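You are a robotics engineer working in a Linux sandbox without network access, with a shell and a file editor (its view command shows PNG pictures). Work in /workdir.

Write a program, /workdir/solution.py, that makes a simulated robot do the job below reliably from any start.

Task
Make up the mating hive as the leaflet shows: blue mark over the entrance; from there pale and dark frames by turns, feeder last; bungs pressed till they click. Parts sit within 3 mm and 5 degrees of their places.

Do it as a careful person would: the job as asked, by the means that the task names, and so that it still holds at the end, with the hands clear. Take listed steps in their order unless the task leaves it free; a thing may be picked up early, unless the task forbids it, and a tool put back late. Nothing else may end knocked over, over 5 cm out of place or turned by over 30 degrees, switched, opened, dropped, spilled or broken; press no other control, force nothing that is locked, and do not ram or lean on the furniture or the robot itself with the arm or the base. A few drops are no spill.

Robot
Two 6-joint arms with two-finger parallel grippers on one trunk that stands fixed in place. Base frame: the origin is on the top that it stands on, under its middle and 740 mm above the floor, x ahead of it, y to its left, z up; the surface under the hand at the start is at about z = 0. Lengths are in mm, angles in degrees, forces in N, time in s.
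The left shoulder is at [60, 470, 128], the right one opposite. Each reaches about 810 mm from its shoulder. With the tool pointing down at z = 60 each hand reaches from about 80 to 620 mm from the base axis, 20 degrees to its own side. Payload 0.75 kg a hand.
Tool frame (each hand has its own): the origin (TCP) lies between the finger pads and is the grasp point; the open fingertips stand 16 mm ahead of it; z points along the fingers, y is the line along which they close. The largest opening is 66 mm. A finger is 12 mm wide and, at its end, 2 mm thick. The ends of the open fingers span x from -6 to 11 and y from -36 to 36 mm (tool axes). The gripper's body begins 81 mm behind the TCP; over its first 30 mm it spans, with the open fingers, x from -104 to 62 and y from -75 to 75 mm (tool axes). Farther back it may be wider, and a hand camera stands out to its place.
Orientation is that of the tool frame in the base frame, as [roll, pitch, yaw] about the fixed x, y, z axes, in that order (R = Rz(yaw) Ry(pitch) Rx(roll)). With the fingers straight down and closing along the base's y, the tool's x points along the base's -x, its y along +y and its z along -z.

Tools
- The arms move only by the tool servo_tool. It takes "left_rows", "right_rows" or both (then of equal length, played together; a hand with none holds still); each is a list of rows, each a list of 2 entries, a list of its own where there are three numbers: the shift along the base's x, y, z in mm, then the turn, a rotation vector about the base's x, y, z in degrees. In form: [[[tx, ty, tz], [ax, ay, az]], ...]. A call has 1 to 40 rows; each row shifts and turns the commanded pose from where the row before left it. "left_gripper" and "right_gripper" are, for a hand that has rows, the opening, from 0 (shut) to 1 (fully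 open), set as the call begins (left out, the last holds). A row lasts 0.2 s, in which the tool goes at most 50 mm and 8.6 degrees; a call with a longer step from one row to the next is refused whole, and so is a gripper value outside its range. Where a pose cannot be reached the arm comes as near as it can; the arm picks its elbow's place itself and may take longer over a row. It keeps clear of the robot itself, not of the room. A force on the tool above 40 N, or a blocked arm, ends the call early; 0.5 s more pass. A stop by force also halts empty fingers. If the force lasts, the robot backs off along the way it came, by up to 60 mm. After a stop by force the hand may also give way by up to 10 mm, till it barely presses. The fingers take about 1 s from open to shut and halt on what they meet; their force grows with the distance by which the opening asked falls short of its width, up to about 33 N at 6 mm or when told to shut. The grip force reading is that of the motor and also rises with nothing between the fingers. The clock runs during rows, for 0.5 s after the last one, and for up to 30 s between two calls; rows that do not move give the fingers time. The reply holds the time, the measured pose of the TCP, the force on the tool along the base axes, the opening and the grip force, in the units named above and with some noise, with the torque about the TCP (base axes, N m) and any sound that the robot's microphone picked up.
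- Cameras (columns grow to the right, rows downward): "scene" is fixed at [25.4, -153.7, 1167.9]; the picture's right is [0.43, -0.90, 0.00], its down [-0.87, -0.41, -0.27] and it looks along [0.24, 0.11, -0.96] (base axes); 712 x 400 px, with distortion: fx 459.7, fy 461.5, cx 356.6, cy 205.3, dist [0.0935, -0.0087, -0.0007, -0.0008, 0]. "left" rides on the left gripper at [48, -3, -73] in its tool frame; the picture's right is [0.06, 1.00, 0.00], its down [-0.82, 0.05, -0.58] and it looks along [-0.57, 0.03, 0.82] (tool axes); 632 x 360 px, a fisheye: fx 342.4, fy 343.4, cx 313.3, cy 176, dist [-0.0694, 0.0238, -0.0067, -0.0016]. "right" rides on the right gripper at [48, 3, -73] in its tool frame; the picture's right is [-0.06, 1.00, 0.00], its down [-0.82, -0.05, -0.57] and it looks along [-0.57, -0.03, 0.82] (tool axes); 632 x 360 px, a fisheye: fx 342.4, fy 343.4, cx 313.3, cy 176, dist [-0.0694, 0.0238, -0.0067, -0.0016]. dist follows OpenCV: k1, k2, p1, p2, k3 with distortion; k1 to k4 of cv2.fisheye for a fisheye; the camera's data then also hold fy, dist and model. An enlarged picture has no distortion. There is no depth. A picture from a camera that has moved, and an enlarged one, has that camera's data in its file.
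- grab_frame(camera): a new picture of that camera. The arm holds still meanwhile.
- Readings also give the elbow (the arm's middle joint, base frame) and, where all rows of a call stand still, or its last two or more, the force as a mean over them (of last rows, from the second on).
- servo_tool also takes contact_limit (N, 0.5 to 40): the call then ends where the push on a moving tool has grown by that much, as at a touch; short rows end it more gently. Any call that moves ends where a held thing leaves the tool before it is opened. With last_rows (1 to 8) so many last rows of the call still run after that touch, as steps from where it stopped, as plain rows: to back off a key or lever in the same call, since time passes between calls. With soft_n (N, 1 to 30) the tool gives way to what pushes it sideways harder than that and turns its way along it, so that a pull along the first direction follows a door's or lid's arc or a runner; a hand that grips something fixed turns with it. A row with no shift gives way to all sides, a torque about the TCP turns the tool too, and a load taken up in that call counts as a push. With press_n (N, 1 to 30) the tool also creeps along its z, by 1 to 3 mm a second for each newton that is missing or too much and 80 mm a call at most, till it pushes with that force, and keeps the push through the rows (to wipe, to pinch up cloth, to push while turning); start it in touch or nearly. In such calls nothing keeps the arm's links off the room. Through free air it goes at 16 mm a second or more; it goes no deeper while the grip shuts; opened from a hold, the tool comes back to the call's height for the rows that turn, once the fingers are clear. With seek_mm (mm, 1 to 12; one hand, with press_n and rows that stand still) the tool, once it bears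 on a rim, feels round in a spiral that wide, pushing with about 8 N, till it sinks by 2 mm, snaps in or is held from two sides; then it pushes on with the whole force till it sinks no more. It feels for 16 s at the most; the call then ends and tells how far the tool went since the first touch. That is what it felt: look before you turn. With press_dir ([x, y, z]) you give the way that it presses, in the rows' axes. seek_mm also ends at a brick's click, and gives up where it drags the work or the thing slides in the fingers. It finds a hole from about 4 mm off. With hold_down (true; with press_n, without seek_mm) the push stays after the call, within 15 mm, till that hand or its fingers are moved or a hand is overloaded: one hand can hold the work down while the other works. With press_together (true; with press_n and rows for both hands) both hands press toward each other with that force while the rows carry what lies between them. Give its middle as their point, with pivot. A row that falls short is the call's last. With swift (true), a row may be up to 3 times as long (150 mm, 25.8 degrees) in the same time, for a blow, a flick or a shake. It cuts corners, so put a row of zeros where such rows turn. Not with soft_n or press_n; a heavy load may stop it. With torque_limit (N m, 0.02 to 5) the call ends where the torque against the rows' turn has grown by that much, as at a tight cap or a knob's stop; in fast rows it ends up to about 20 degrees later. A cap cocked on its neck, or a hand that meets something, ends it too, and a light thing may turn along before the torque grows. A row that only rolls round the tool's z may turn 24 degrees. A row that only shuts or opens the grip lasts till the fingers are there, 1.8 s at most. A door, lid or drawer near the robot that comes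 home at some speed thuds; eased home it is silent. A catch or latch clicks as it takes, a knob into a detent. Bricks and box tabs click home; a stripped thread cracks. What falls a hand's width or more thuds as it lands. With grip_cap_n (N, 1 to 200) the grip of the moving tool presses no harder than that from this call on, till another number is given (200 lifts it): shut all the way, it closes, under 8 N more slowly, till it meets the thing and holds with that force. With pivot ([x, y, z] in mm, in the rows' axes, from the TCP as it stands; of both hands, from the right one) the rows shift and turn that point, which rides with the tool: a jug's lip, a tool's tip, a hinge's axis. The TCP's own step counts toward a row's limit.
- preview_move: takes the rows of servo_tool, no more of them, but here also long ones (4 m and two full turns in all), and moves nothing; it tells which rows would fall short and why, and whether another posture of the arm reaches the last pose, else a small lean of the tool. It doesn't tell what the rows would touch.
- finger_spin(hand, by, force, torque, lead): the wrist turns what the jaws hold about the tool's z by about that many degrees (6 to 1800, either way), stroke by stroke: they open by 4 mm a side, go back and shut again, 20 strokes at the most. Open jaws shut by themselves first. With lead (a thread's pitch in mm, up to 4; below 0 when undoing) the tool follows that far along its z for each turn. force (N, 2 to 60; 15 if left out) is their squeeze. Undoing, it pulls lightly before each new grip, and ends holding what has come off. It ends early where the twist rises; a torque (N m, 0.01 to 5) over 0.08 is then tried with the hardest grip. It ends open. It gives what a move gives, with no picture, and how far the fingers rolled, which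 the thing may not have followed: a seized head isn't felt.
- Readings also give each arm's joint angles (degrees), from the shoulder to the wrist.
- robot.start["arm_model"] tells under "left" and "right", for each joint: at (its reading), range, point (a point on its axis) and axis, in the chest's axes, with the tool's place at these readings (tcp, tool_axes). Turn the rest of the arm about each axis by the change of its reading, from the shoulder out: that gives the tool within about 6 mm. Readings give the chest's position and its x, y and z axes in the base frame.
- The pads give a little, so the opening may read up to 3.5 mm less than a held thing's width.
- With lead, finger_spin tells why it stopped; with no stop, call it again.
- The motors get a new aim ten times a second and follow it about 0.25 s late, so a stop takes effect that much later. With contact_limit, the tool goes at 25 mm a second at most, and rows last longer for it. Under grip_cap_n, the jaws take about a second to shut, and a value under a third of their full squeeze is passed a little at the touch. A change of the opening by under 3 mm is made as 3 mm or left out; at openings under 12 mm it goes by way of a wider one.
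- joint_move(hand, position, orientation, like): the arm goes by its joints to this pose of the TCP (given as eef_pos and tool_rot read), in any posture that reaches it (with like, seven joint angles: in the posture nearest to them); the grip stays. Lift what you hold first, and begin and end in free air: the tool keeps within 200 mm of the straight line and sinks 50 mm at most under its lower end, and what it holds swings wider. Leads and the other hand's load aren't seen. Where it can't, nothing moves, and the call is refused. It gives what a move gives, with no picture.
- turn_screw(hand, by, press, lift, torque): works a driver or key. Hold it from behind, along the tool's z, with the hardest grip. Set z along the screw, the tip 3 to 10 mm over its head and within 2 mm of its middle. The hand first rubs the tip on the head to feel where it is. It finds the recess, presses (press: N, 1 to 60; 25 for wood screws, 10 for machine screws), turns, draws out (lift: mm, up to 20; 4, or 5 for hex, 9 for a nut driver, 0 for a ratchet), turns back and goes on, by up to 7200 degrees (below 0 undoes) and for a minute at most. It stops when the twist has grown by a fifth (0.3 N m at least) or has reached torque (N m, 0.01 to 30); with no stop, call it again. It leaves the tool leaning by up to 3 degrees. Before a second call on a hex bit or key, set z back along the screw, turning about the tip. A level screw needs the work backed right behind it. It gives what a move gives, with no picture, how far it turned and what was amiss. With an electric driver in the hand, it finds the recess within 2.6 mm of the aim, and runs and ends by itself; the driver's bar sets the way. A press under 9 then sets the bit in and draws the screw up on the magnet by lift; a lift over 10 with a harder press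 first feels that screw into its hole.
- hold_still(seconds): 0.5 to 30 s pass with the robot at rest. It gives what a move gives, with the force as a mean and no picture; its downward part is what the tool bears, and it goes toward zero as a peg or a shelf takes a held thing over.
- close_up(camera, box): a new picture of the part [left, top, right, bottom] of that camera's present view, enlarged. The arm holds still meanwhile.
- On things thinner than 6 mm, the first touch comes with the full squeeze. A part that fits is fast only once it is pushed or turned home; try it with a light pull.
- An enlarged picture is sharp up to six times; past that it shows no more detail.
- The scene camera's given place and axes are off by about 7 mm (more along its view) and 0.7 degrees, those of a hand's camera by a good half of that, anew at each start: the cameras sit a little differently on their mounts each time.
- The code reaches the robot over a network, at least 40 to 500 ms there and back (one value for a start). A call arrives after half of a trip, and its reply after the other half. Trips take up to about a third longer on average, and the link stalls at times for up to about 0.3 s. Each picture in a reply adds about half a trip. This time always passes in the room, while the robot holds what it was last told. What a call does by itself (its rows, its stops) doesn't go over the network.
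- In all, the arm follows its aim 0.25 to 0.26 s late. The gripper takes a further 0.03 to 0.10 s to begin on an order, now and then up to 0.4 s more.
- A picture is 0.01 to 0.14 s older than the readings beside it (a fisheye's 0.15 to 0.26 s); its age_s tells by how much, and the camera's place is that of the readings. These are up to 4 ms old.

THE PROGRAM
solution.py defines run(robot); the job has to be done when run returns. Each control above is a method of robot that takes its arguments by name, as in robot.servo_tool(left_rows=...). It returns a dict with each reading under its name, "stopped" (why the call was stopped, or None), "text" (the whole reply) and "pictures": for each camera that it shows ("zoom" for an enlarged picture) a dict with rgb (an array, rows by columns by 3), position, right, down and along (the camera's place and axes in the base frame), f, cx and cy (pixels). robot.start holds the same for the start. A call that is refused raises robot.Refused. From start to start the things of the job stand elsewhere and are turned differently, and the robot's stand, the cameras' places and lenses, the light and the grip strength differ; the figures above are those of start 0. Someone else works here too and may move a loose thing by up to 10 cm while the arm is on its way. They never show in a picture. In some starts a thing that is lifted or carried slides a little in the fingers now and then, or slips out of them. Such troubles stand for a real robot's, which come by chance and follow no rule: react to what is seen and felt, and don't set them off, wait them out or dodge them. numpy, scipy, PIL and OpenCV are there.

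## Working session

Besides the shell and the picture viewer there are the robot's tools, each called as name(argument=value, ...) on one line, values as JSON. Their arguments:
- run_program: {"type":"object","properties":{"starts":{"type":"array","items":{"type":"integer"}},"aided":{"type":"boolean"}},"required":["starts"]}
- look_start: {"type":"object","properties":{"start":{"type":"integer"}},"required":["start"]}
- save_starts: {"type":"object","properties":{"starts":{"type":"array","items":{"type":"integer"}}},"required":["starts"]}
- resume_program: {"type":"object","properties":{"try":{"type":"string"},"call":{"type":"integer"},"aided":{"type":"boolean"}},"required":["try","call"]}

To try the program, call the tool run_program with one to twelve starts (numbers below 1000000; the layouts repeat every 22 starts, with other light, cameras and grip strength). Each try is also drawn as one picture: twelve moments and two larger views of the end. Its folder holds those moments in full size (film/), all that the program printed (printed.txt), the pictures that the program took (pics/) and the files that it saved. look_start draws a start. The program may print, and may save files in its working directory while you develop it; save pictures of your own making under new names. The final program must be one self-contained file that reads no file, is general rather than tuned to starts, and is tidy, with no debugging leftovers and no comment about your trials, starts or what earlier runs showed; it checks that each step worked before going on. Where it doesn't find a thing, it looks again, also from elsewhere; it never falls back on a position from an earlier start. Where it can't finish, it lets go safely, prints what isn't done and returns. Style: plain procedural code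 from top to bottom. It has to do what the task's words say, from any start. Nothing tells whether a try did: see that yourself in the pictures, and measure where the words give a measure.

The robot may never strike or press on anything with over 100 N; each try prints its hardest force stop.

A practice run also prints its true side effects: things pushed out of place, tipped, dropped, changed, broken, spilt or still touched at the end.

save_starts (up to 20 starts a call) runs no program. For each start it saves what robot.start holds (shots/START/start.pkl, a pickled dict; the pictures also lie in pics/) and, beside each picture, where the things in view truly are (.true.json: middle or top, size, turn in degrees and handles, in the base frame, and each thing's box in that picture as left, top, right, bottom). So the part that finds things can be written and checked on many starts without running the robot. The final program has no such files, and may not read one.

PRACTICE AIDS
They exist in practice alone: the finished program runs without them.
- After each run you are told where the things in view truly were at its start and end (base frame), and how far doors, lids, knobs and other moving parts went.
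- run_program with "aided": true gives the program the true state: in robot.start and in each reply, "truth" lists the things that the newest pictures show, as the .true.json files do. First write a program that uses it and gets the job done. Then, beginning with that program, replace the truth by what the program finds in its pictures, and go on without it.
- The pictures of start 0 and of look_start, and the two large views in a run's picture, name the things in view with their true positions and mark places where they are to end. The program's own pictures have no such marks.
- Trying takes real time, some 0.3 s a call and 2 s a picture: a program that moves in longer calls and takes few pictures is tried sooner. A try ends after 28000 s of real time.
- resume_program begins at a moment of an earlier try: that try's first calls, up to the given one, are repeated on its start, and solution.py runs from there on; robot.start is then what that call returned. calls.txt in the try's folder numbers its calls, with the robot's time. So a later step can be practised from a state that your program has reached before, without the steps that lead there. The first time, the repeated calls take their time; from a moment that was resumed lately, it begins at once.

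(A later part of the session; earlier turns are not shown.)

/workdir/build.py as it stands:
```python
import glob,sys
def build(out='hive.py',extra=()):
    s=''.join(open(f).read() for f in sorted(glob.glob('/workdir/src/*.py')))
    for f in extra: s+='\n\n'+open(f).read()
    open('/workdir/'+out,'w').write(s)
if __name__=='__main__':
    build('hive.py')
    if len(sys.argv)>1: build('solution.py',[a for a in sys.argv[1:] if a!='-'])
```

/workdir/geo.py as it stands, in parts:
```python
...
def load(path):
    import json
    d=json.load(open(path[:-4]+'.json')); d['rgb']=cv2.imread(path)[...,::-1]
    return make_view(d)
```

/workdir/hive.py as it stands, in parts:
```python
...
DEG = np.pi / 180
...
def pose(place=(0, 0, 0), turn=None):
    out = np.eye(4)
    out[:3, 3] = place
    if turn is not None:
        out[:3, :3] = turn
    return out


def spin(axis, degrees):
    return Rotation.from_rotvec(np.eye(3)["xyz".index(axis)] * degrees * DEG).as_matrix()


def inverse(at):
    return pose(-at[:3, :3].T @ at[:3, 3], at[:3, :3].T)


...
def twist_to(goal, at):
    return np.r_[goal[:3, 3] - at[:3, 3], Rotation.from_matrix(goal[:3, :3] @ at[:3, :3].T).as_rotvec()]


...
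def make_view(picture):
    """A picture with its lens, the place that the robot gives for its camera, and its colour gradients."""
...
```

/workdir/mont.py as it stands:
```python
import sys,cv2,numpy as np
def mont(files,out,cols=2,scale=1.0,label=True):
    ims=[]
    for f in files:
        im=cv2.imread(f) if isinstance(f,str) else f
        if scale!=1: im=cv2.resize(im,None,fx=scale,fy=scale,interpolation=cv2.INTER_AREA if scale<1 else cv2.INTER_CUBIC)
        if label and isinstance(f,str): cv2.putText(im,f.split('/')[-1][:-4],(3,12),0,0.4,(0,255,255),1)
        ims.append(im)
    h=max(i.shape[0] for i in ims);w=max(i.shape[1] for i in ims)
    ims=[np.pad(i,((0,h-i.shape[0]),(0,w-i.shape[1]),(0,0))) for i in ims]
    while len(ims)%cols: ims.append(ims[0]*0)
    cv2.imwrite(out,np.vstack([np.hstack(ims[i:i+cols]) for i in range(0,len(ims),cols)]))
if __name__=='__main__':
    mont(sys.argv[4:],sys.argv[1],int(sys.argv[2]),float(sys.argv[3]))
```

View /workdir/v/a.png

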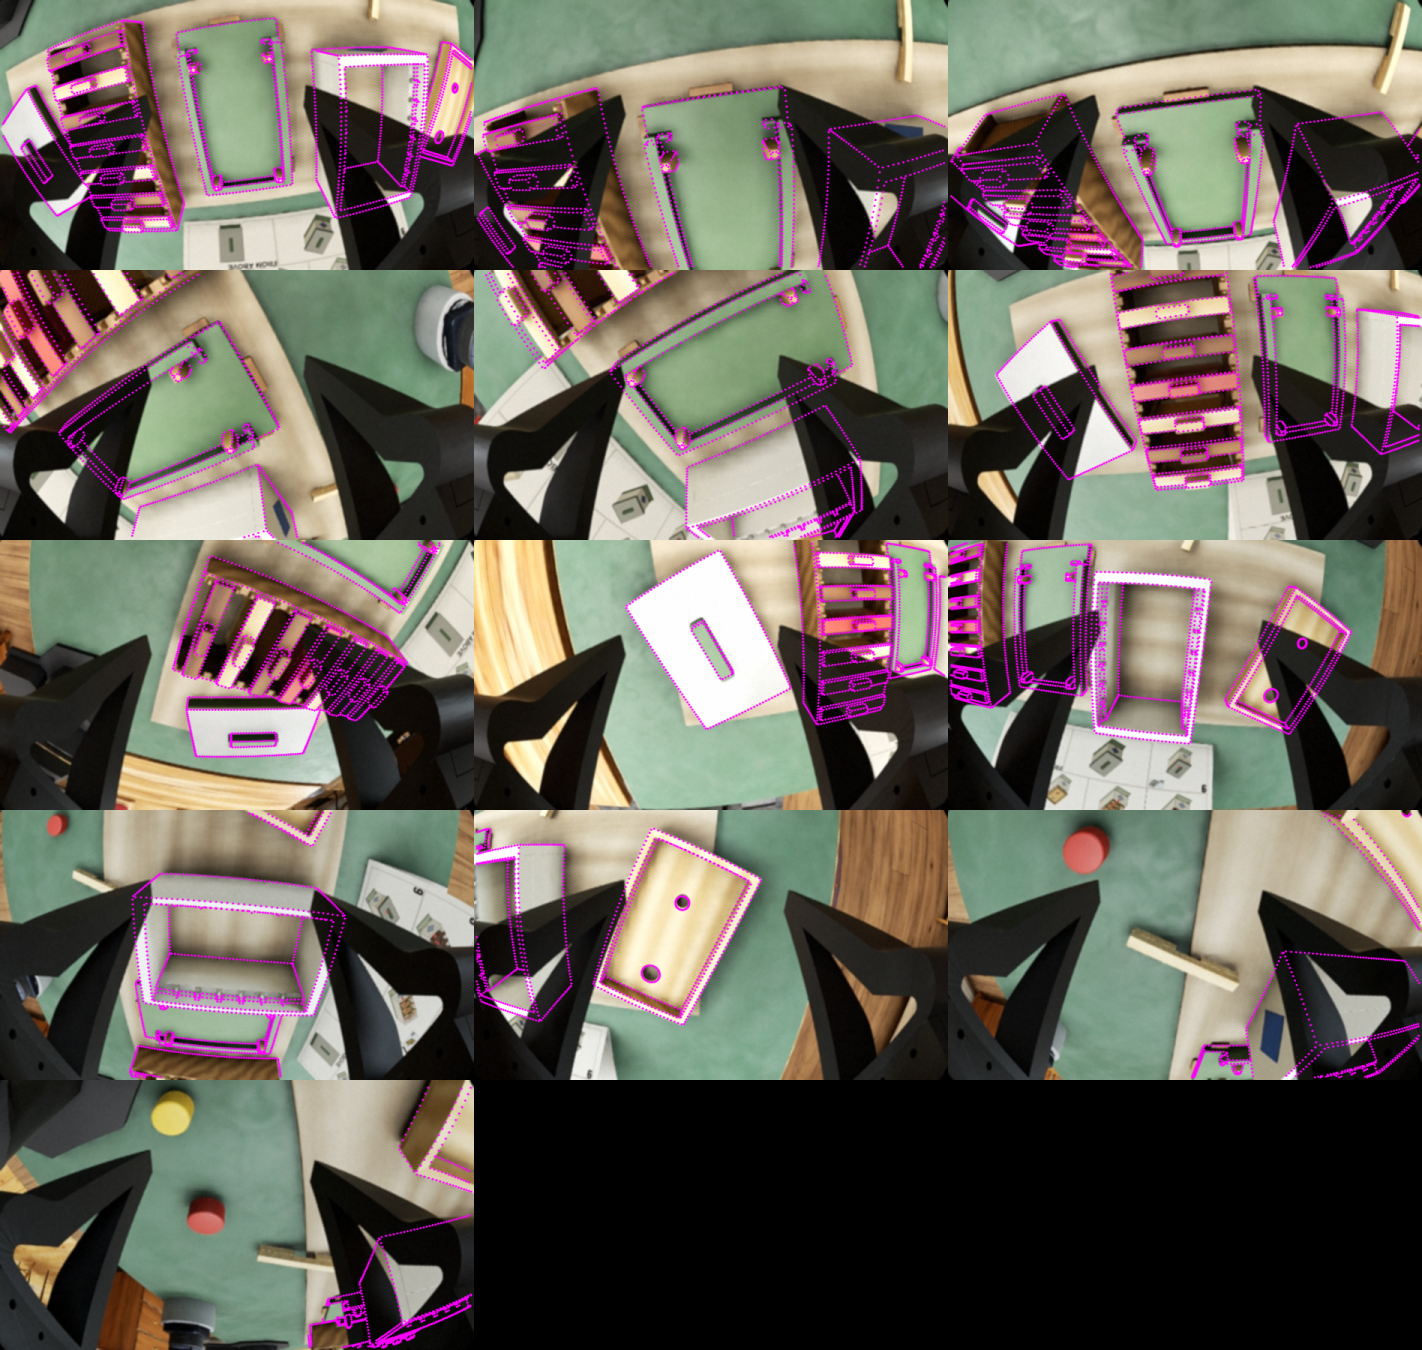

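```bash
cd /workdir; cat > src/c_arms.py <<'E'


# ---------------------------------------------------------------------------
# The arms' kinematics. Joint angles are in degrees, and the left arm mirrors the right one.
# ---------------------------------------------------------------------------

HANDS = ("left", "right")
MIRROR = {"left": -1, "right": 1}
UPPER_ARM, UPPER_ARM_BEND, FOREARM, WRIST_TO_TCP = np.hypot(60, 300), np.arctan2(60, 300), 300.0, 200.0
JOINT_RANGE = np.array([[-175, 175], [-104, 70], [2, 178], [-175, 175], [-105, 126], [-175, 175]], float)


def shoulder(hand):
    return np.array([60.0, -470.0 * MIRROR[hand], 128.0])


def chain(hand, joints):
    """The tool's pose, and a point on each joint's axis with that axis."""
    turn, place, points, axes = np.eye(3), shoulder(hand), [], []
    links = ((0, 0, 0), (60, 0, 300), (0, 0, FOREARM), (0, 0, 0), (0, 0, WRIST_TO_TCP), (0, 0, 0))
    for axis, angle, link in zip("zyyzyz", joints, links):
        sign = MIRROR[hand] if axis == "z" else 1
        points.append(place)
        axes.append(sign * turn[:, "xyz".index(axis)])
        c, s = np.cos(sign * angle * DEG), np.sin(sign * angle * DEG)
        turn = turn @ (np.array([[c, -s, 0], [s, c, 0], [0, 0, 1]]) if axis == "z" else np.array([[c, 0, s], [0, 1, 0], [-s, 0, c]]))
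        place = place + turn @ link
    return pose(place, turn), np.array(points), np.array(axes)


def tool_pose(hand, joints):
    return chain(hand, joints)[0]


def joints_for(hand, tool):
    """The joint angles (elbow up) for a tool pose, and the arm's spare reach in mm, which is negative if it can't get there."""
    wrist = tool[:3, 3] - WRIST_TO_TCP * tool[:3, 2] - shoulder(hand)
    heading, far = np.arctan2(wrist[1], wrist[0]), np.linalg.norm(wrist)
    bend = np.arccos(np.clip((far ** 2 - UPPER_ARM ** 2 - FOREARM ** 2) / (2 * UPPER_ARM * FOREARM), -1, 1))
    lean = np.arctan2(np.hypot(wrist[0], wrist[1]), wrist[2]) - np.arctan2(FOREARM * np.sin(bend), UPPER_ARM + FOREARM * np.cos(bend))
    c, s, cp, sp = np.cos(heading), np.sin(heading), np.cos(lean + bend), np.sin(lean + bend)
    rest = np.array([[c * cp, s * cp, -sp], [-s, c, 0], [c * sp, s * sp, cp]]) @ tool[:3, :3]
    sign = MIRROR[hand]
    joints = np.array([sign * heading, lean - UPPER_ARM_BEND, bend + UPPER_ARM_BEND, sign * np.arctan2(rest[1, 2], rest[0, 2]),
                       np.arccos(np.clip(rest[2, 2], -1, 1)), sign * np.arctan2(rest[2, 1], -rest[2, 0])]) / DEG
    leeway = np.minimum(joints - JOINT_RANGE[:, 0], JOINT_RANGE[:, 1] - joints).min()
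    return joints, min(UPPER_ARM + FOREARM - far, 3 * leeway, 3 * (joints[4] - 12))


def hand_turn(heading, lean=0.0, bank=0.0):
    """The tool pointing down with its camera facing the heading, then leaning its fingers that way by lean."""
    return spin("z", heading) @ spin("y", -lean) @ spin("x", bank) @ np.diag([-1.0, 1, -1])
E
python3 build.py; cat > dev.py <<'E'
import pickle
from hive import *
def read_pose(r,h): return pose(r[h+'_eef_pos'],Rotation.from_euler('xyz',r[h+'_tool_rot'],degrees=True).as_matrix())
def read_q(r,h): return np.delete(np.array(r[h+'_joint angles']),2)
def look_pose(target,dist,yaw,lean,bank=0):
    R=hand_turn(yaw,lean,bank); cam=np.array(target,float)-R@np.array([-.57,0,.82])*dist
    return pose(cam-R@np.array([48,0,-73.]),R)
class Arm:
    def __init__(s,robot):
        s.robot=robot; s.r=robot.start; s.cmd={h:read_pose(s.r,h) for h in HANDS}; s.log=[]; s.moves=[]
    def goq(s,h,q,rest=1,speed=1,quiet=True,**k):
        q0=joints_for(h,s.cmd[h])[0]
        n=1
        while True:
            Ts=[s.cmd[h]]+[tool_pose(h,q0+(q-q0)*(i+1)/n) for i in range(n)]
            tw=np.array([twist_to(b,a) for a,b in zip(Ts,Ts[1:])])
            if np.linalg.norm(tw[:,:3],axis=1).max()<45*speed and np.linalg.norm(tw[:,3:],axis=1).max()<8*DEG*speed: break
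            n+=1
        rows=[[list(t[:3]),list(t[3:]/DEG)] for t in tw]+[[[0,0,0],[0,0,0]]]*rest
        for i in range(0,len(rows),40): s.r=s.robot.servo_tool(**{h+'_rows':rows[i:i+40]},**k)
        s.cmd[h]=Ts[-1]
        qr=read_q(s.r,h); s.moves.append((h,q.copy(),qr,read_pose(s.r,h),s.r[h+'_force'],s.r['t']))
        if not quiet or s.r['stopped'] or np.abs(qr-q).max()>3: print(h,'dq',(q-q0).round(1),'err',(qr-q).round(2),s.r[h+'_force'],s.r[h+'_gripper_width'],s.r['stopped'] or '')
        return s.r
    def go(s,h,T,**k):
        q,sp=joints_for(h,T)
        if sp<5: print('unreachable',h,T[:3,3],sp,q); return None
        return s.goq(h,q,**k)
    def snap(s,cam,box=None,tag=''):
        r=s.robot.grab_frame(camera=cam) if box is None else s.robot.close_up(camera=cam,box=[int(b) for b in box])
        p=list(r['pictures'].values())[0]
        s.log.append(dict(cam=cam,box=box,tag=tag,pic=p,read={k:v for k,v in s.r.items() if k not in('pictures','text')},cmd=dict(s.cmd),move=len(s.moves)))
        return p
    def save(s,name='log.pkl'):
        pickle.dump(dict(log=s.log,start=s.robot.start,moves=s.moves),open(name,'wb'))
E
cat > t3.py <<'E'
from dev import *
L=pickle.load(open('runs/006_start0/log.pkl','rb'))['log']
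for a in L[::4]:
    h=a['cam']; T=read_pose(a['read'],h); q=read_q(a['read'],h)
    cam=make_view(a['pic'])['given']
    print(twist_to(tool_pose(h,q),T)[:3].round(1),(joints_for(h,T)[0]-q).round(2),joints_for(h,T)[1].round(),(inverse(T)@cam)[:3,3].round(1),Rotation.from_matrix((inverse(T)@cam)[:3,:3]).as_rotvec(degrees=True).round(2),a['pic']['rgb'].shape)
for a in L[1:4:2]: print({k:v for k,v in a['pic'].items() if k in('f','cx','cy','fy','age_s')})
E
python3 t3.py
cat > solution.py <<'E'
import sys; sys.path.insert(0,'/workdir')
from dev import *
def run(robot):
    A=Arm(robot); rnd=np.random.default_rng(1)
    park={'left':pose((240,520,300),hand_turn(0)),'right':pose((220,-480,300),hand_turn(0))}
    A.go('left',park['left']); 
    for h,tgs in (('right',[(290,-50,25),(470,-50,25),(374,-50,20),(290,-200,80),(420,-225,90),(398,-426,40)]),('left',[(405,125,100),(340,125,100),(408,344,30),(330,-20,30),(300,200,30)])):
        n=0
        while n<20:
            tg=tgs[n%len(tgs)]
            T=look_pose(tg,rnd.uniform(190,300),rnd.uniform(-110,110)+(30 if h=='right' else -30),rnd.uniform(-25,30),rnd.uniform(-15,15))
            q,sp=joints_for(h,T)
            if sp<25 or T[2,3]<170 or T[0,3]>440 or abs(q[5])>140: continue
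            n+=1
            q0=joints_for(h,A.cmd[h])[0]
            if min(tool_pose(h,q0+(q-q0)*t)[2,3] for t in np.linspace(0,1,10))<160: n-=1; continue
            A.goq(h,q,rest=3); A.snap(h); A.snap(h,[200,30,426,200])
            if n%4==0:
                for i in range(6):
                    q=q+rnd.normal(size=6)*rnd.choice([.3,.7,1.5]); A.goq(h,q,rest=2)
                    if i%2: A.snap(h,tag='small')
        A.go(h,park[h])
    A.save()
E
```

```text
[-0.1  0.3 -0.7] [-0.01  0.76 -1.66  0.1   0.94  0.31] -4.0 [ 47.3   2.  -73. ] [-26.98 -28.52  90.21] (360, 632, 3)
[ 0.   0.6 -0.5] [ 0.01 -0.12  0.08 -0.06  0.04  0.12] 126.0 [ 46.9   2.2 -73.1] [-26.91 -28.52  90.16] (360, 632, 3)
[ 0.2  0.1 -0.2] [ 0.02 -0.07  0.08 -0.02 -0.02  0.06] 53.0 [ 47.    2.6 -73.6] [-26.9  -28.61  90.17] (360, 632, 3)
[0.2 0.8 0.1] [-0.03 -0.1   0.15  0.    0.03  0.03] 93.0 [ 47.    2.5 -73.3] [-26.9  -28.51  90.18] (360, 632, 3)
[-0.2 -0.2  0.1] [-0.03 -0.02  0.05 -0.02 -0.03  0.02] 2.0 [ 47.1  -3.9 -73.2] [-28.18 -26.47  83.59] (360, 632, 3)
[ 0.4 -0.2 -0.5] [-0.02 -0.12  0.04  0.01  0.02  0.08] 59.0 [ 46.8  -3.8 -73. ] [-28.12 -26.43  83.62] (360, 632, 3)
[ 0.7 -0.2 -0.1] [-0.03 -0.18  0.09  0.04  0.12  0.08] 86.0 [ 46.9  -3.8 -72.7] [-28.1  -26.46  83.62] (360, 632, 3)
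{'f': 548.3, 'cx': 309.2, 'cy': 488.4, 'age_s': 0.198}
{'f': 548.3, 'cx': 309.2, 'cy': 488.4, 'age_s': 0.204}
```

run_program(starts=[0])

```text
start 0: the simulator could not run this start; take another
```

```bash
cd /workdir; ls runs; ls runs/007* 2>/dev/null; cat runs/007*/printed.txt 2>/dev/null | tail
```

```text
002_start1
003_start0
004_start0
005_start0
006_start0
007_start0
pics
printed.txt
solution.py
right dq [-0.2 -0.7  1.2  0.3 -2.4 -1.8] err [-0.41  2.35 -2.62  0.77  3.06 -0.76] [3.9, 5.2, 2.3] 66.0 
right dq [ 0.1 -0.  -0.1  0.3 -0.7 -0. ] err [-0.61  1.36 -2.08  0.76  3.17 -0.92] [-2.6, -2.8, -2.3] 66.0 
right dq [-44.2 -22.6  38.4  32.3 -13.7 -88.1] err [-0.02  2.6  -2.27 -0.04  3.32  0.53] [7.5, 1.9, 0.9] 66.0 
right dq [ 0.2 -0.   0.3  0.1 -0.3  0. ] err [-0.2   0.51 -2.2  -0.17  3.21  0.41] [1.3, 0.2, 2.1] 66.0 
right dq [ 0.4 -0.3 -0.2 -0.2 -0.4  0.3] err [-0.27  0.95 -1.94  0.06  3.36  0.23] [0.2, 0.1, 0.2] 66.0 
right dq [ 0.2  0.1 -0.   0.1 -0.2  0.3] err [-0.41  0.88 -1.92  0.19  3.18  0.36] [1.5, -0.1, 0.6] 66.0 
```

run_program(starts=[22])

```text
start 22: the simulator could not run this start; take another
```

```bash
cd /workdir; ls -la --time-style=full-iso runs/007_start0 runs/008* | head -20; ls runs/007_start0/pics | wc -l; ls -la --time-style=full-iso runs/007_start0/pics | tail -2; ps aux --sort=-%cpu | head -5; cat runs/007_start0/printed.txt | wc -l
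```

```text
runs/007_start0:
total 24
drwxr-xr-x 4 agent agent 4096 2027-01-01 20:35:15.906611230 +0000 .
drwxr-xr-x 9 agent agent 4096 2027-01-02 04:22:59.515636933 +0000 ..
drwxr-xr-x 2 agent agent 4096 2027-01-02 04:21:55.891634607 +0000 .link
drwxr-xr-x 2 agent agent 4096 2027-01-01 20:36:47.749433275 +0000 pics
-rw-r--r-- 1 agent agent  640 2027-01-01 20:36:44.334634849 +0000 printed.txt
-rw-r--r-- 1 agent agent 1207 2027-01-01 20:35:15.599896118 +0000 solution.py

runs/008_start22:
total 24
drwxr-xr-x 4 agent agent 4096 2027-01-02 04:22:59.823636944 +0000 .
drwxr-xr-x 9 agent agent 4096 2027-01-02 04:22:59.515636933 +0000 ..
drwxr-xr-x 2 agent agent 4096 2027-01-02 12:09:39.808660321 +0000 .link
drwxr-xr-x 2 agent agent 4096 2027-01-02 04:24:15.083204854 +0000 pics
-rw-r--r-- 1 agent agent 1825 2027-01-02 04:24:14.279639665 +0000 printed.txt
-rw-r--r-- 1 agent agent 1207 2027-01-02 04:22:59.519803958 +0000 solution.py
94
-rw-r--r-- 1 agent agent    277 1970-01-01 00:00:00.000000000 +0000 099_right.json
-rw-r--r-- 1 agent agent 345138 1970-01-01 00:00:00.000000000 +0000 099_right.png
USER       PID %CPU %MEM    VSZ   RSS TTY      STAT START   TIME COMMAND
root         1  0.1  0.3  64808 12936 ?        S<Ll Jan01   2:27 /process_api --firecracker-init --addr 0.0.0.0:2024 --max-ws-buffer-size 32768 --block-local-connections --log-vsock-port 5002 --control-vsock-port 5001 --listen-vsock-port 2024 --tcp-readiness-only --auth-required
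root        41  0.0  0.0      0     0 ?        S    Jan01   0:08 [kcompactd0]
root      2649  0.0  0.0      0     0 ?        I    18:57   0:00 [kworker/0:1-cgroup_pidlist_destroy]
6
```

```bash
cd /workdir
cat >> dev.py <<'E'
def watchdog(seconds):
    import threading,os,sys
    def bark():
        print('WATCHDOG: real time is up',flush=True); os._exit(3)
    t=threading.Timer(seconds,bark); t.daemon=True; t.start()
E
cat > t4.py <<'E'
from dev import *
rnd=np.random.default_rng(1)
cur=joints_for('right',pose((342,-92,223),hand_turn(0)))[0]
tgs=[(290,-50,25),(470,-50,25),(374,-50,20),(290,-200,80),(420,-225,90),(398,-426,40)]
h='right'
for tg in tgs:
    ok=0
    for i in range(2000):
        T=look_pose(tg,rnd.uniform(190,300),rnd.uniform(-110,110)+30,rnd.uniform(-25,30),rnd.uniform(-15,15))
        q,sp=joints_for(h,T)
        ok+=not(sp<25 or T[2,3]<170 or T[0,3]>440 or abs(q[5])>140)
    print(tg,ok)
E
timeout 60 python3 t4.py; ls runs/007_start0/pics/*.png | tail -3; cat runs/008_start22/printed.txt | cut -c1-150
```

```text
(290, -50, 25) 366
(470, -50, 25) 74
(374, -50, 20) 193
(290, -200, 80) 1472
(420, -225, 90) 1290
(398, -426, 40) 641
runs/007_start0/pics/092_right.png
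runs/007_start0/pics/095_right.png
runs/007_start0/pics/099_right.png
right dq [  -6.3  -29.2   30.1  -30.6    0.8 -159.6] err [-0.42  2.67 -3.42  1.04  3.46 -1.07] [2.9, 3.5, 0.4] 66.0 
right dq [-0.4 -1.2  1.1  0.4  1.3 -0.5] err [-0.58  2.48 -3.05  0.86  3.21 -1.15] [2.3, 2.4, -0.5] 66.0 
right dq [-0.2 -0.7  1.2  0.3 -2.4 -1.8] err [-0.41  2.55 -3.22  0.67  3.56 -1.16] [4.4, 4.8, 2.8] 66.0 
right dq [ 1.3  1.  -1.  -0.   0.7  0.7] err [-0.64  1.53 -2.46  0.67  3.19 -1.36] [-0.6, -2.2, -2.8] 66.0 
right dq [ 0.1 -0.  -0.1  0.3 -0.7 -0. ] err [-0.71  1.56 -2.88  0.76  3.87 -1.32] [-1.5, -1.8, -1.5] 66.0 
right dq [ 0.  -0.4  0.1 -0.2  0.3 -0. ] err [-0.72  1.99 -3.08  0.95  3.61 -1.28] [-0.5, -0.7, -1.5] 66.0 
right dq [ 1.8  0.6 -1.3 -2.3  2.6 -0.2] err [-0.55  1.41 -2.86  0.82  3.18 -1.12] [-1.8, -2.2, -4.0] 66.0 
right dq [-0.2 -0.2  0.3 -0.  -0.5  0.2] err [-0.37  0.95 -2.7   1.42  3.15 -1.2 ] [-2.8, -3.3, -1.1] 66.0 
right dq [ 1.3 -0.7 -0.4  0.7 -1.4  0.7] err [-0.75  1.62 -2.77  1.49  3.31 -1.26] [-1.3, -1.7, -2.0] 66.0 
right dq [-0.2 -0.4 -0.1 -0.3  0.3  0. ] err [-0.55  2.04 -2.71  1.35  3.01 -1.4 ] [-1.3, -1.6, -1.5] 66.0 
right dq [-44.2 -22.6  38.4  32.3 -13.7 -88.1] err [ 0.18  2.5  -2.37 -0.24  3.22  1.03] [6.1, 0.9, 1.5] 66.0 
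right dq [0.9 2.8 1.8 1.5 0.  1.5] err [-0.38  0.59 -2.56 -0.03  3.29  0.25] [0.3, 0.1, 1.0] 66.0 
right dq [ 0.2 -0.   0.3  0.1 -0.3  0. ] err [-0.3   0.61 -2.5  -0.07  3.61  0.31] [0.6, -0.5, 1.8] 66.0 
right dq [ 0.4 -0.3 -0.2 -0.2 -0.4  0.3] err [-0.27  0.95 -2.34  0.16  3.66  0.23] [-0.5, 0.0, 0.1] 66.0 
right dq [ 0.2  0.1 -0.   0.1 -0.2  0.3] err [-0.31  0.88 -2.32  0.09  3.58  0.56] [2.8, -0.4, 1.9] 66.0 
right dq [ 0.7  0.7 -0.4  0.1 -0.1  1.3] err [-0.24  0.32 -1.95  0.04  3.3   0.51] [-1.8, -2.0, 1.4] 66.0 
right dq [-2.8  0.6  2.8  1.   1.3  0.1] err [ 0.09  0.23 -2.27 -0.09  3.08  0.55] [0.2, -0.2, 1.1] 66.0 
```

```bash
cd /workdir; cat > t4.py <<'E'
from dev import *
rnd=np.random.default_rng(1)
q0=joints_for('right',pose((342,-92,223),hand_turn(0)))[0]
tgs=[(290,-50,25),(470,-50,25),(374,-50,20),(290,-200,80),(420,-225,90),(398,-426,40)]
h='right';n=0;miss=0
while n<20 and miss<20000:
    miss+=1
    T=look_pose(tgs[n%6],rnd.uniform(190,300),rnd.uniform(-110,110)+30,rnd.uniform(-25,30),rnd.uniform(-15,15))
    q,sp=joints_for(h,T)
    if sp<25 or T[2,3]<170 or T[0,3]>440 or abs(q[5])>140: continue
    n+=1
    if min(tool_pose(h,q0+(q-q0)*t)[2,3] for t in np.linspace(0,1,10))<160: n-=1; continue
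    miss=0;q0=q
    if n%4==0:
        for i in range(6): q0=q0+rnd.normal(size=6)*rnd.choice([.3,.7,1.5])
print('stuck at n',n,'misses',miss,'current z',tool_pose(h,q0)[2,3])
E
timeout 100 python3 t4.py
cat > solution.py <<'E'
import sys; sys.path.insert(0,'/workdir')
from dev import *
def run(robot):
    watchdog(400)
    A=Arm(robot); rnd=np.random.default_rng(2)
    park={'left':pose((240,520,300),hand_turn(0)),'right':pose((220,-480,300),hand_turn(0))}
    def check(h,q):
        if np.abs(read_q(A.r,h)-q).max()>2.2: print([l for l in A.r['text'].split('\n') if not l.startswith(('left_','right_','chest'))])
    A.go('right',park['right']); 
    for h,tgs in (('left',[(405,125,100),(340,125,100),(408,344,30),(330,-20,30),(300,200,30)]),('right',[(290,-50,25),(470,-50,25),(374,-50,20),(290,-200,80),(420,-225,90),(398,-426,40)])):
        for n in range(12):
            for attempt in range(3000):
                T=look_pose(tgs[n%len(tgs)],rnd.uniform(190,300),rnd.uniform(-110,110)+(30 if h=='right' else -30),rnd.uniform(-25,30),rnd.uniform(-15,15))
                q,sp=joints_for(h,T)
                if sp<25 or T[2,3]<185 or T[0,3]>440 or abs(q[5])>140: continue
                q0=joints_for(h,A.cmd[h])[0]
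                if min(tool_pose(h,q0+(q-q0)*t)[2,3] for t in np.linspace(0.1,1,10))>160: break
            else: continue
            A.goq(h,q,rest=3); check(h,q); A.snap(h)
            if n%4==0:
                for i in range(8):
                    q=q+rnd.normal(size=6)*rnd.choice([.3,.7,1.2]); A.goq(h,q,rest=2); A.snap(h,tag='small')
        A.go(h,park[h]); A.save()
    # grippers seen by each other
    A.go('left',pose((300,90,260),hand_turn(-90,40))); A.go('right',pose((300,-100,230),hand_turn(0,0)))
    A.snap('left',tag='g'); A.snap('left',[200,60,426,290],tag='g')
    A.go('right',pose((300,-100,230),hand_turn(90,0))); A.snap('left',tag='g'); A.snap('left',[200,60,426,290],tag='g')
    A.go('right',pose((300,-100,230),hand_turn(90,0)),right_gripper=0.3,rest=6); A.snap('left',tag='g'); A.snap('right',tag='g'); A.snap('right',[158,60,474,240],tag='g')
    A.go('right',pose((300,-100,230),hand_turn(90,0)),right_gripper=0.0,rest=6); A.snap('left',tag='g'); A.snap('right',tag='g'); A.snap('right',[158,60,474,240],tag='g')
    A.save()
E
cat > mock.py <<'E'
# dry run of a practice program against a stub, to prove that it ends
import pickle,runpy,sys,numpy as np
class R:
    Refused=Exception
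    start=pickle.load(open('/workdir/shots/0/start.pkl','rb')); n=0
    def __getattr__(s,k):
        def f(**a): R.n+=1; return R.start
        return f
import io,contextlib,os
os.makedirs('/tmp/mock',exist_ok=True); os.chdir('/tmp/mock')
with contextlib.redirect_stdout(io.StringIO()): runpy.run_path('/workdir/solution.py')['run'](R())
print('ended after',R.n,'calls')
E
timeout 100 python3 mock.py
python3 -c "
import subprocess,time
t=time.time(); r=subprocess.run(['python3','-c','import dev; dev.watchdog(1)\nwhile True: pass'],cwd='/workdir',timeout=20); print('watchdog exit',r.returncode,round(time.time()-t,1))"
```

```text
stuck at n 16 misses 20000 current z 138.06301247195597
ended after 162 calls
WATCHDOG: real time is up
watchdog exit 3 1.3
```

run_program(starts=[0])

```text
start 0: the program ran to its end; ended at 167 s after 162 calls; force stops 0; side effects: none; picture: runs/009_start0/film.png
truly, at the start (base frame, mm): entrance block middle [212.0, 174.0, 15.0], turned -18.0 degrees; hive body middle [405.0, 125.0, 59.0], turned -90.0 degrees; pale wax frame middle [417.0, -225.0, 56.0], turned -90.0 degrees; dark comb frame middle [249.0, -225.0, 56.0], turned -90.0 degrees; pale wax frame middle [291.0, -225.0, 56.0], turned -90.0 degrees; dark comb frame middle [333.0, -225.0, 56.0], turned -90.0 degrees; pale wax frame middle [501.0, -225.0, 56.0], turned -90.0 degrees; dark comb frame middle [459.0, -225.0, 56.0], turned -90.0 degrees; frame feeder middle [375.0, -225.0, 56.0], turned -90.0 degrees; hive inner cover middle [408.0, 344.0, 27.0], turned -111.0 degrees; hive roof middle [398.0, -426.0, 32.0], turned 111.0 degrees; feed bung middle [131.0, 269.0, 11.0], turned 16.0 degrees; queen cell bung middle [143.0, 369.0, 11.0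], turned 163.0 degrees; hive floor middle [374.0, -50.0, 28.0], turned -90.0 degrees; hive work board middle [375.0, -50.0, 40.0], turned -90.0 degrees; hive leaflet middle [671.0, 31.0, 133.0], turned -92.0 degrees
truly, at the end (base frame, mm): entrance block middle [212.0, 174.0, 15.0], turned -18.0 degrees; hive body middle [405.0, 125.0, 59.0], turned -90.0 degrees; pale wax frame middle [417.0, -225.0, 56.0], turned -90.0 degrees; dark comb frame middle [249.0, -225.0, 56.0], turned -90.0 degrees; pale wax frame middle [291.0, -225.0, 56.0], turned -90.0 degrees; dark comb frame middle [333.0, -225.0, 56.0], turned -90.0 degrees; pale wax frame middle [501.0, -225.0, 56.0], turned -90.0 degrees; dark comb frame middle [459.0, -225.0, 56.0], turned -90.0 degrees; frame feeder middle [375.0, -225.0, 56.0], turned -90.0 degrees; hive inner cover middle [408.0, 344.0, 27.0], turned -111.0 degrees; hive roof middle [398.0, -426.0, 32.0], turned 111.0 degrees; feed bung middle [131.0, 269.0, 11.0], turned 16.0 degrees; queen cell bung middle [143.0, 369.0, 11.0], turned 163.0 degrees; hive floor middle [374.0, -50.0, 28.0], turned -90.0 degrees; hive work board middle [375.0, -50.0, 40.0], turned -90.0 degrees; hive leaflet middle [671.0, 31.0, 133.0], turned -92.0 degrees
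['t: 72.7', "left joints allow a turn about the tool's z of: [80.0, -260.0]"]
```

```bash
cd /workdir; ls -d runs/* | tail -1
```

```text
runs/009_start0
```

```bash
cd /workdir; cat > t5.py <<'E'
from dev import *
from mont import mont
D=pickle.load(open('runs/009_start0/log.pkl','rb'))
np.set_printoptions(suppress=True,linewidth=200)
prev={}
for h,q,qr,T,F,t in D['moves']:
    if h in prev and h=='right': print(h[0],'dcmd',(q-prev[h][0]).round(1),'dread',(qr-prev[h][1]).round(1),'err',(qr-q).round(1))
    prev[h]=(q,qr)
G=[l for l in D['log'] if l['tag']=='g']
mont([np.ascontiguousarray(l['pic']['rgb'][...,::-1]) for l in [G[i] for i in (1,3,6,9)]],'v/a.png',2,0.8)
mont([np.ascontiguousarray(l['pic']['rgb'][...,::-1]) for l in [G[i] for i in (0,2,5,8)]],'v/b.png',2,0.8)
E
timeout 100 python3 t5.py
```

```text
r dcmd [ 61.5  58.8 -40.8  17.1 -29.4 133.6] dread [ 63.1  57.8 -39.5  14.3 -29.2 135.4] err [ 0.4 -0.1 -0.6 -1.7  1.4  0.9]
r dcmd [ 0.9  0.8 -0.7  0.7 -0.5  1.9] dread [ 1.   1.  -1.1  0.6 -0.1  2. ] err [ 0.5  0.1 -1.  -1.8  1.8  1. ]
r dcmd [-0.3 -0.6 -0.4 -0.2 -0.3 -0.4] dread [-0.1  0.  -0.3  0.  -0.6  0. ] err [ 0.6  0.7 -0.9 -1.7  1.5  1.3]
r dcmd [-0.2 -0.1  0.4 -0.5 -0.2 -0.3] dread [-0.2  0.  -0.1 -0.2  0.  -0.2] err [ 0.7  0.7 -1.5 -1.3  1.7  1.4]
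r dcmd [-0.9 -0.6  0.5 -0.1 -0.4  0.4] dread [-0.9  0.   0.3 -0.2 -0.3  0. ] err [ 0.6  1.4 -1.7 -1.4  1.7  1. ]
r dcmd [ 0.3 -0.3  0.5 -1.   0.8  0.6] dread [ 0.   0.   0.9 -0.9  0.1  0.4] err [ 0.3  1.6 -1.2 -1.3  1.1  0.8]
r dcmd [-0.9  1.1  0.1  2.1 -0.5  0.6] dread [-0.5  0.   0.   1.7 -0.1  0.8] err [ 0.7  0.6 -1.3 -1.7  1.4  1. ]
r dcmd [-0.5  0.3  1.  -1.  -0.1  0.2] dread [-0.6  0.   1.2 -0.7 -0.3  0.2] err [ 0.6  0.3 -1.1 -1.5  1.3  1. ]
r dcmd [ 0.2  0.3  0.3  0.1 -0.1 -0.3] dread [ 0.   0.   0.1  0.  -0.1  0. ] err [ 0.4 -0.  -1.2 -1.6  1.3  1.4]
r dcmd [-13.5   9.6 -19.9   3.7  12.  -52.7] dread [-13.5   9.  -18.    4.4  10.3 -53.2] err [ 0.4 -0.7  0.7 -0.8 -0.4  0.9]
r dcmd [ 13.6  -1.7  -2.1 -26.3  27.7 -82. ] dread [ 12.6   0.   -3.7 -24.2  28.7 -82.8] err [-0.6  1.  -0.9  1.2  0.7  0.1]
r dcmd [-18.6 -28.7  38.9   9.7  -5.5 -23.2] dread [-18.5 -27.9  38.2   9.5  -4.4 -23.3] err [-0.4  1.8 -1.6  1.   1.7  0. ]
r dcmd [ 16.3  11.9 -16.9 -10.8 -14.6 126.7] dread [ 17.    9.9 -15.9 -12.5 -15.3 126.5] err [ 0.2 -0.2 -0.6 -0.7  1.1 -0.2]
r dcmd [ 1.1 -0.   0.2 -0.   0.4  0.8] dread [ 1.2  0.   0.  -0.3 -0.1  0.9] err [ 0.4 -0.2 -0.7 -1.   0.6 -0. ]
r dcmd [-0.1  0.  -0.2  0.   0.2 -0. ] dread [0.  0.  0.  0.  0.1 0. ] err [ 0.5 -0.2 -0.5 -1.   0.5 -0. ]
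r dcmd [-0.2 -0.2  0.5  0.3 -0.3 -0.3] dread [0.  0.1 0.  0.1 0.  0. ] err [ 0.7  0.1 -1.1 -1.2  0.9  0.2]
r dcmd [ 1.8  0.2  1.4 -1.8  0.   0.9] dread [ 1.3  0.   1.4 -1.4 -0.1  0.6] err [ 0.2 -0.  -1.  -0.8  0.8 -0. ]
r dcmd [-1.3 -0.5  0.5  0.8 -0.4  0.2] dread [-0.8  0.   0.5  0.5 -0.2  0.2] err [ 0.7  0.5 -1.1 -1.1  1.  -0.1]
r dcmd [-0.5 -1.6 -0.1 -0.5  1.6  0.2] dread [-0.4 -0.4  0.2 -0.1  1.   0.2] err [ 0.7  1.7 -0.8 -0.7  0.4 -0. ]
r dcmd [-0.2  0.7 -0.2  0.1  0.2  0.2] dread [-0.1 -0.1  0.  -0.2  0.4  0.4] err [ 0.9  0.9 -0.7 -1.   0.6  0.1]
r dcmd [ 0.2 -0.  -0.4 -0.1 -0.1 -0.1] dread [-0.1  0.  -0.3  0.   0.1  0. ] err [ 0.6  0.9 -0.5 -1.   0.8  0.2]
r dcmd [-40.5 -13.3  28.9  10.9  -2.6 -60.7] dread [-41.2 -13.8  28.8  11.8  -2.8 -60.9] err [-0.1  0.5 -0.6 -0.1  0.6 -0.1]
r dcmd [ 53.3  22.1 -31.4 -12.7  10.1 -44.6] dread [ 52.8  21.4 -31.5 -11.4  10.5 -45.1] err [-0.6 -0.2 -0.7  1.2  1.  -0.5]
r dcmd [-24.4   7.9 -14.   15.7  -5.9  11.6] dread [-23.9   7.8 -13.5  15.2  -6.4  11.9] err [-0.1 -0.3 -0.2  0.7  0.4 -0.2]
r dcmd [ 8.9 -7.6  9.5 -3.5  4.  -4. ] dread [ 8.4 -5.5  9.1 -3.   3.9 -3.7] err [-0.6  1.7 -0.7  1.2  0.3  0. ]
r dcmd [ 0.4  0.9 -0.1  0.   0.1 -1.2] dread [ 0.5 -0.1  0.  -0.3  0.6 -1. ] err [-0.5  0.7 -0.5  0.9  0.8  0.2]
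r dcmd [ 0.  -0.1 -1.3 -2.4 -0.3  0.4] dread [ 0.   0.  -1.1 -2.1 -0.2  0. ] err [-0.5  0.8 -0.3  1.1  0.9 -0.2]
r dcmd [ 0.9  0.8  1.   0.3  0.8 -0.1] dread [ 0.9  0.   0.5 -0.1  0.4  0. ] err [-0.6  0.  -0.8  0.8  0.5 -0. ]
r dcmd [ 1.1  3.2  0.3 -1.5  1.7 -0.9] dread [ 1.1  2.8  0.4 -1.2  1.7 -0.9] err [-0.6 -0.4 -0.7  1.1  0.5  0. ]
r dcmd [-0.  -0.2 -0.6  0.9  0.4 -0.4] dread [ 0.   0.  -0.1  0.6  0.3 -0.4] err [-0.5 -0.2 -0.2  0.8  0.4  0. ]
r dcmd [-0.3  0.4 -0.3 -0.5 -0.5 -0.3] dread [-0.1  0.1 -0.1 -0.2  0.  -0.6] err [-0.3 -0.5 -0.   1.1  0.9 -0.2]
r dcmd [ 0.1 -0.3 -0.   0.1  0.7  0.3] dread [ 0.   0.  -0.2  0.   0.4  0.3] err [-0.4 -0.3 -0.2  1.   0.6 -0.2]
r dcmd [-0.6 -0.5  0.4  1.9  0.9 -2.8] dread [-0.4  0.1  0.   1.7  0.8 -2.4] err [-0.2  0.3 -0.6  0.8  0.5  0.2]
r dcmd [  0.  -45.   48.8  -6.2 -20.    0.3] dread [ -0.2 -44.5  47.7  -6.  -18.8  -0.6] err [-0.4  0.8 -1.6  1.   1.7 -0.8]
r dcmd [ -7.6  26.5 -37.3 -22.3  18.2 -47.5] dread [ -7.7  26.2 -37.7 -21.9  18.2 -47.9] err [-0.5  0.5 -2.   1.4  1.7 -1.1]
r dcmd [-28.  -10.1  25.8  24.1  -7.4  76.4] dread [-27.6  -9.6  26.5  23.   -7.9  76.7] err [-0.1  1.  -1.3  0.2  1.2 -0.8]
r dcmd [-22.  -34.3   7.9   2.6   9.4 -33.4] dread [-23.2 -34.1   7.2   3.3   9.3 -33.7] err [-1.3  1.1 -2.   0.9  1.1 -1.1]
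r dcmd [ 60.6  51.9 -39.9   0.  -12.   60.6] dread [ 61.8  50.3 -38.   -0.9 -12.6  61.4] err [-0.1 -0.5 -0.1  0.   0.5 -0.3]
r dcmd [  0.   0.   0.   0.   0. -90.] dread [ -0.3   0.8  -1.2   1.1   1.2 -90. ] err [-0.4  0.3 -1.3  1.1  1.7 -0.3]
r dcmd [0. 0. 0. 0. 0. 0.] dread [ 0.   0.1 -0.1  0.   0.   0. ] err [-0.4  0.4 -1.4  1.1  1.7 -0.3]
r dcmd [0. 0. 0. 0. 0. 0.] dread [-0.1  0.  -0.1  0.   0.   0. ] err [-0.5  0.4 -1.5  1.1  1.7 -0.3]
```

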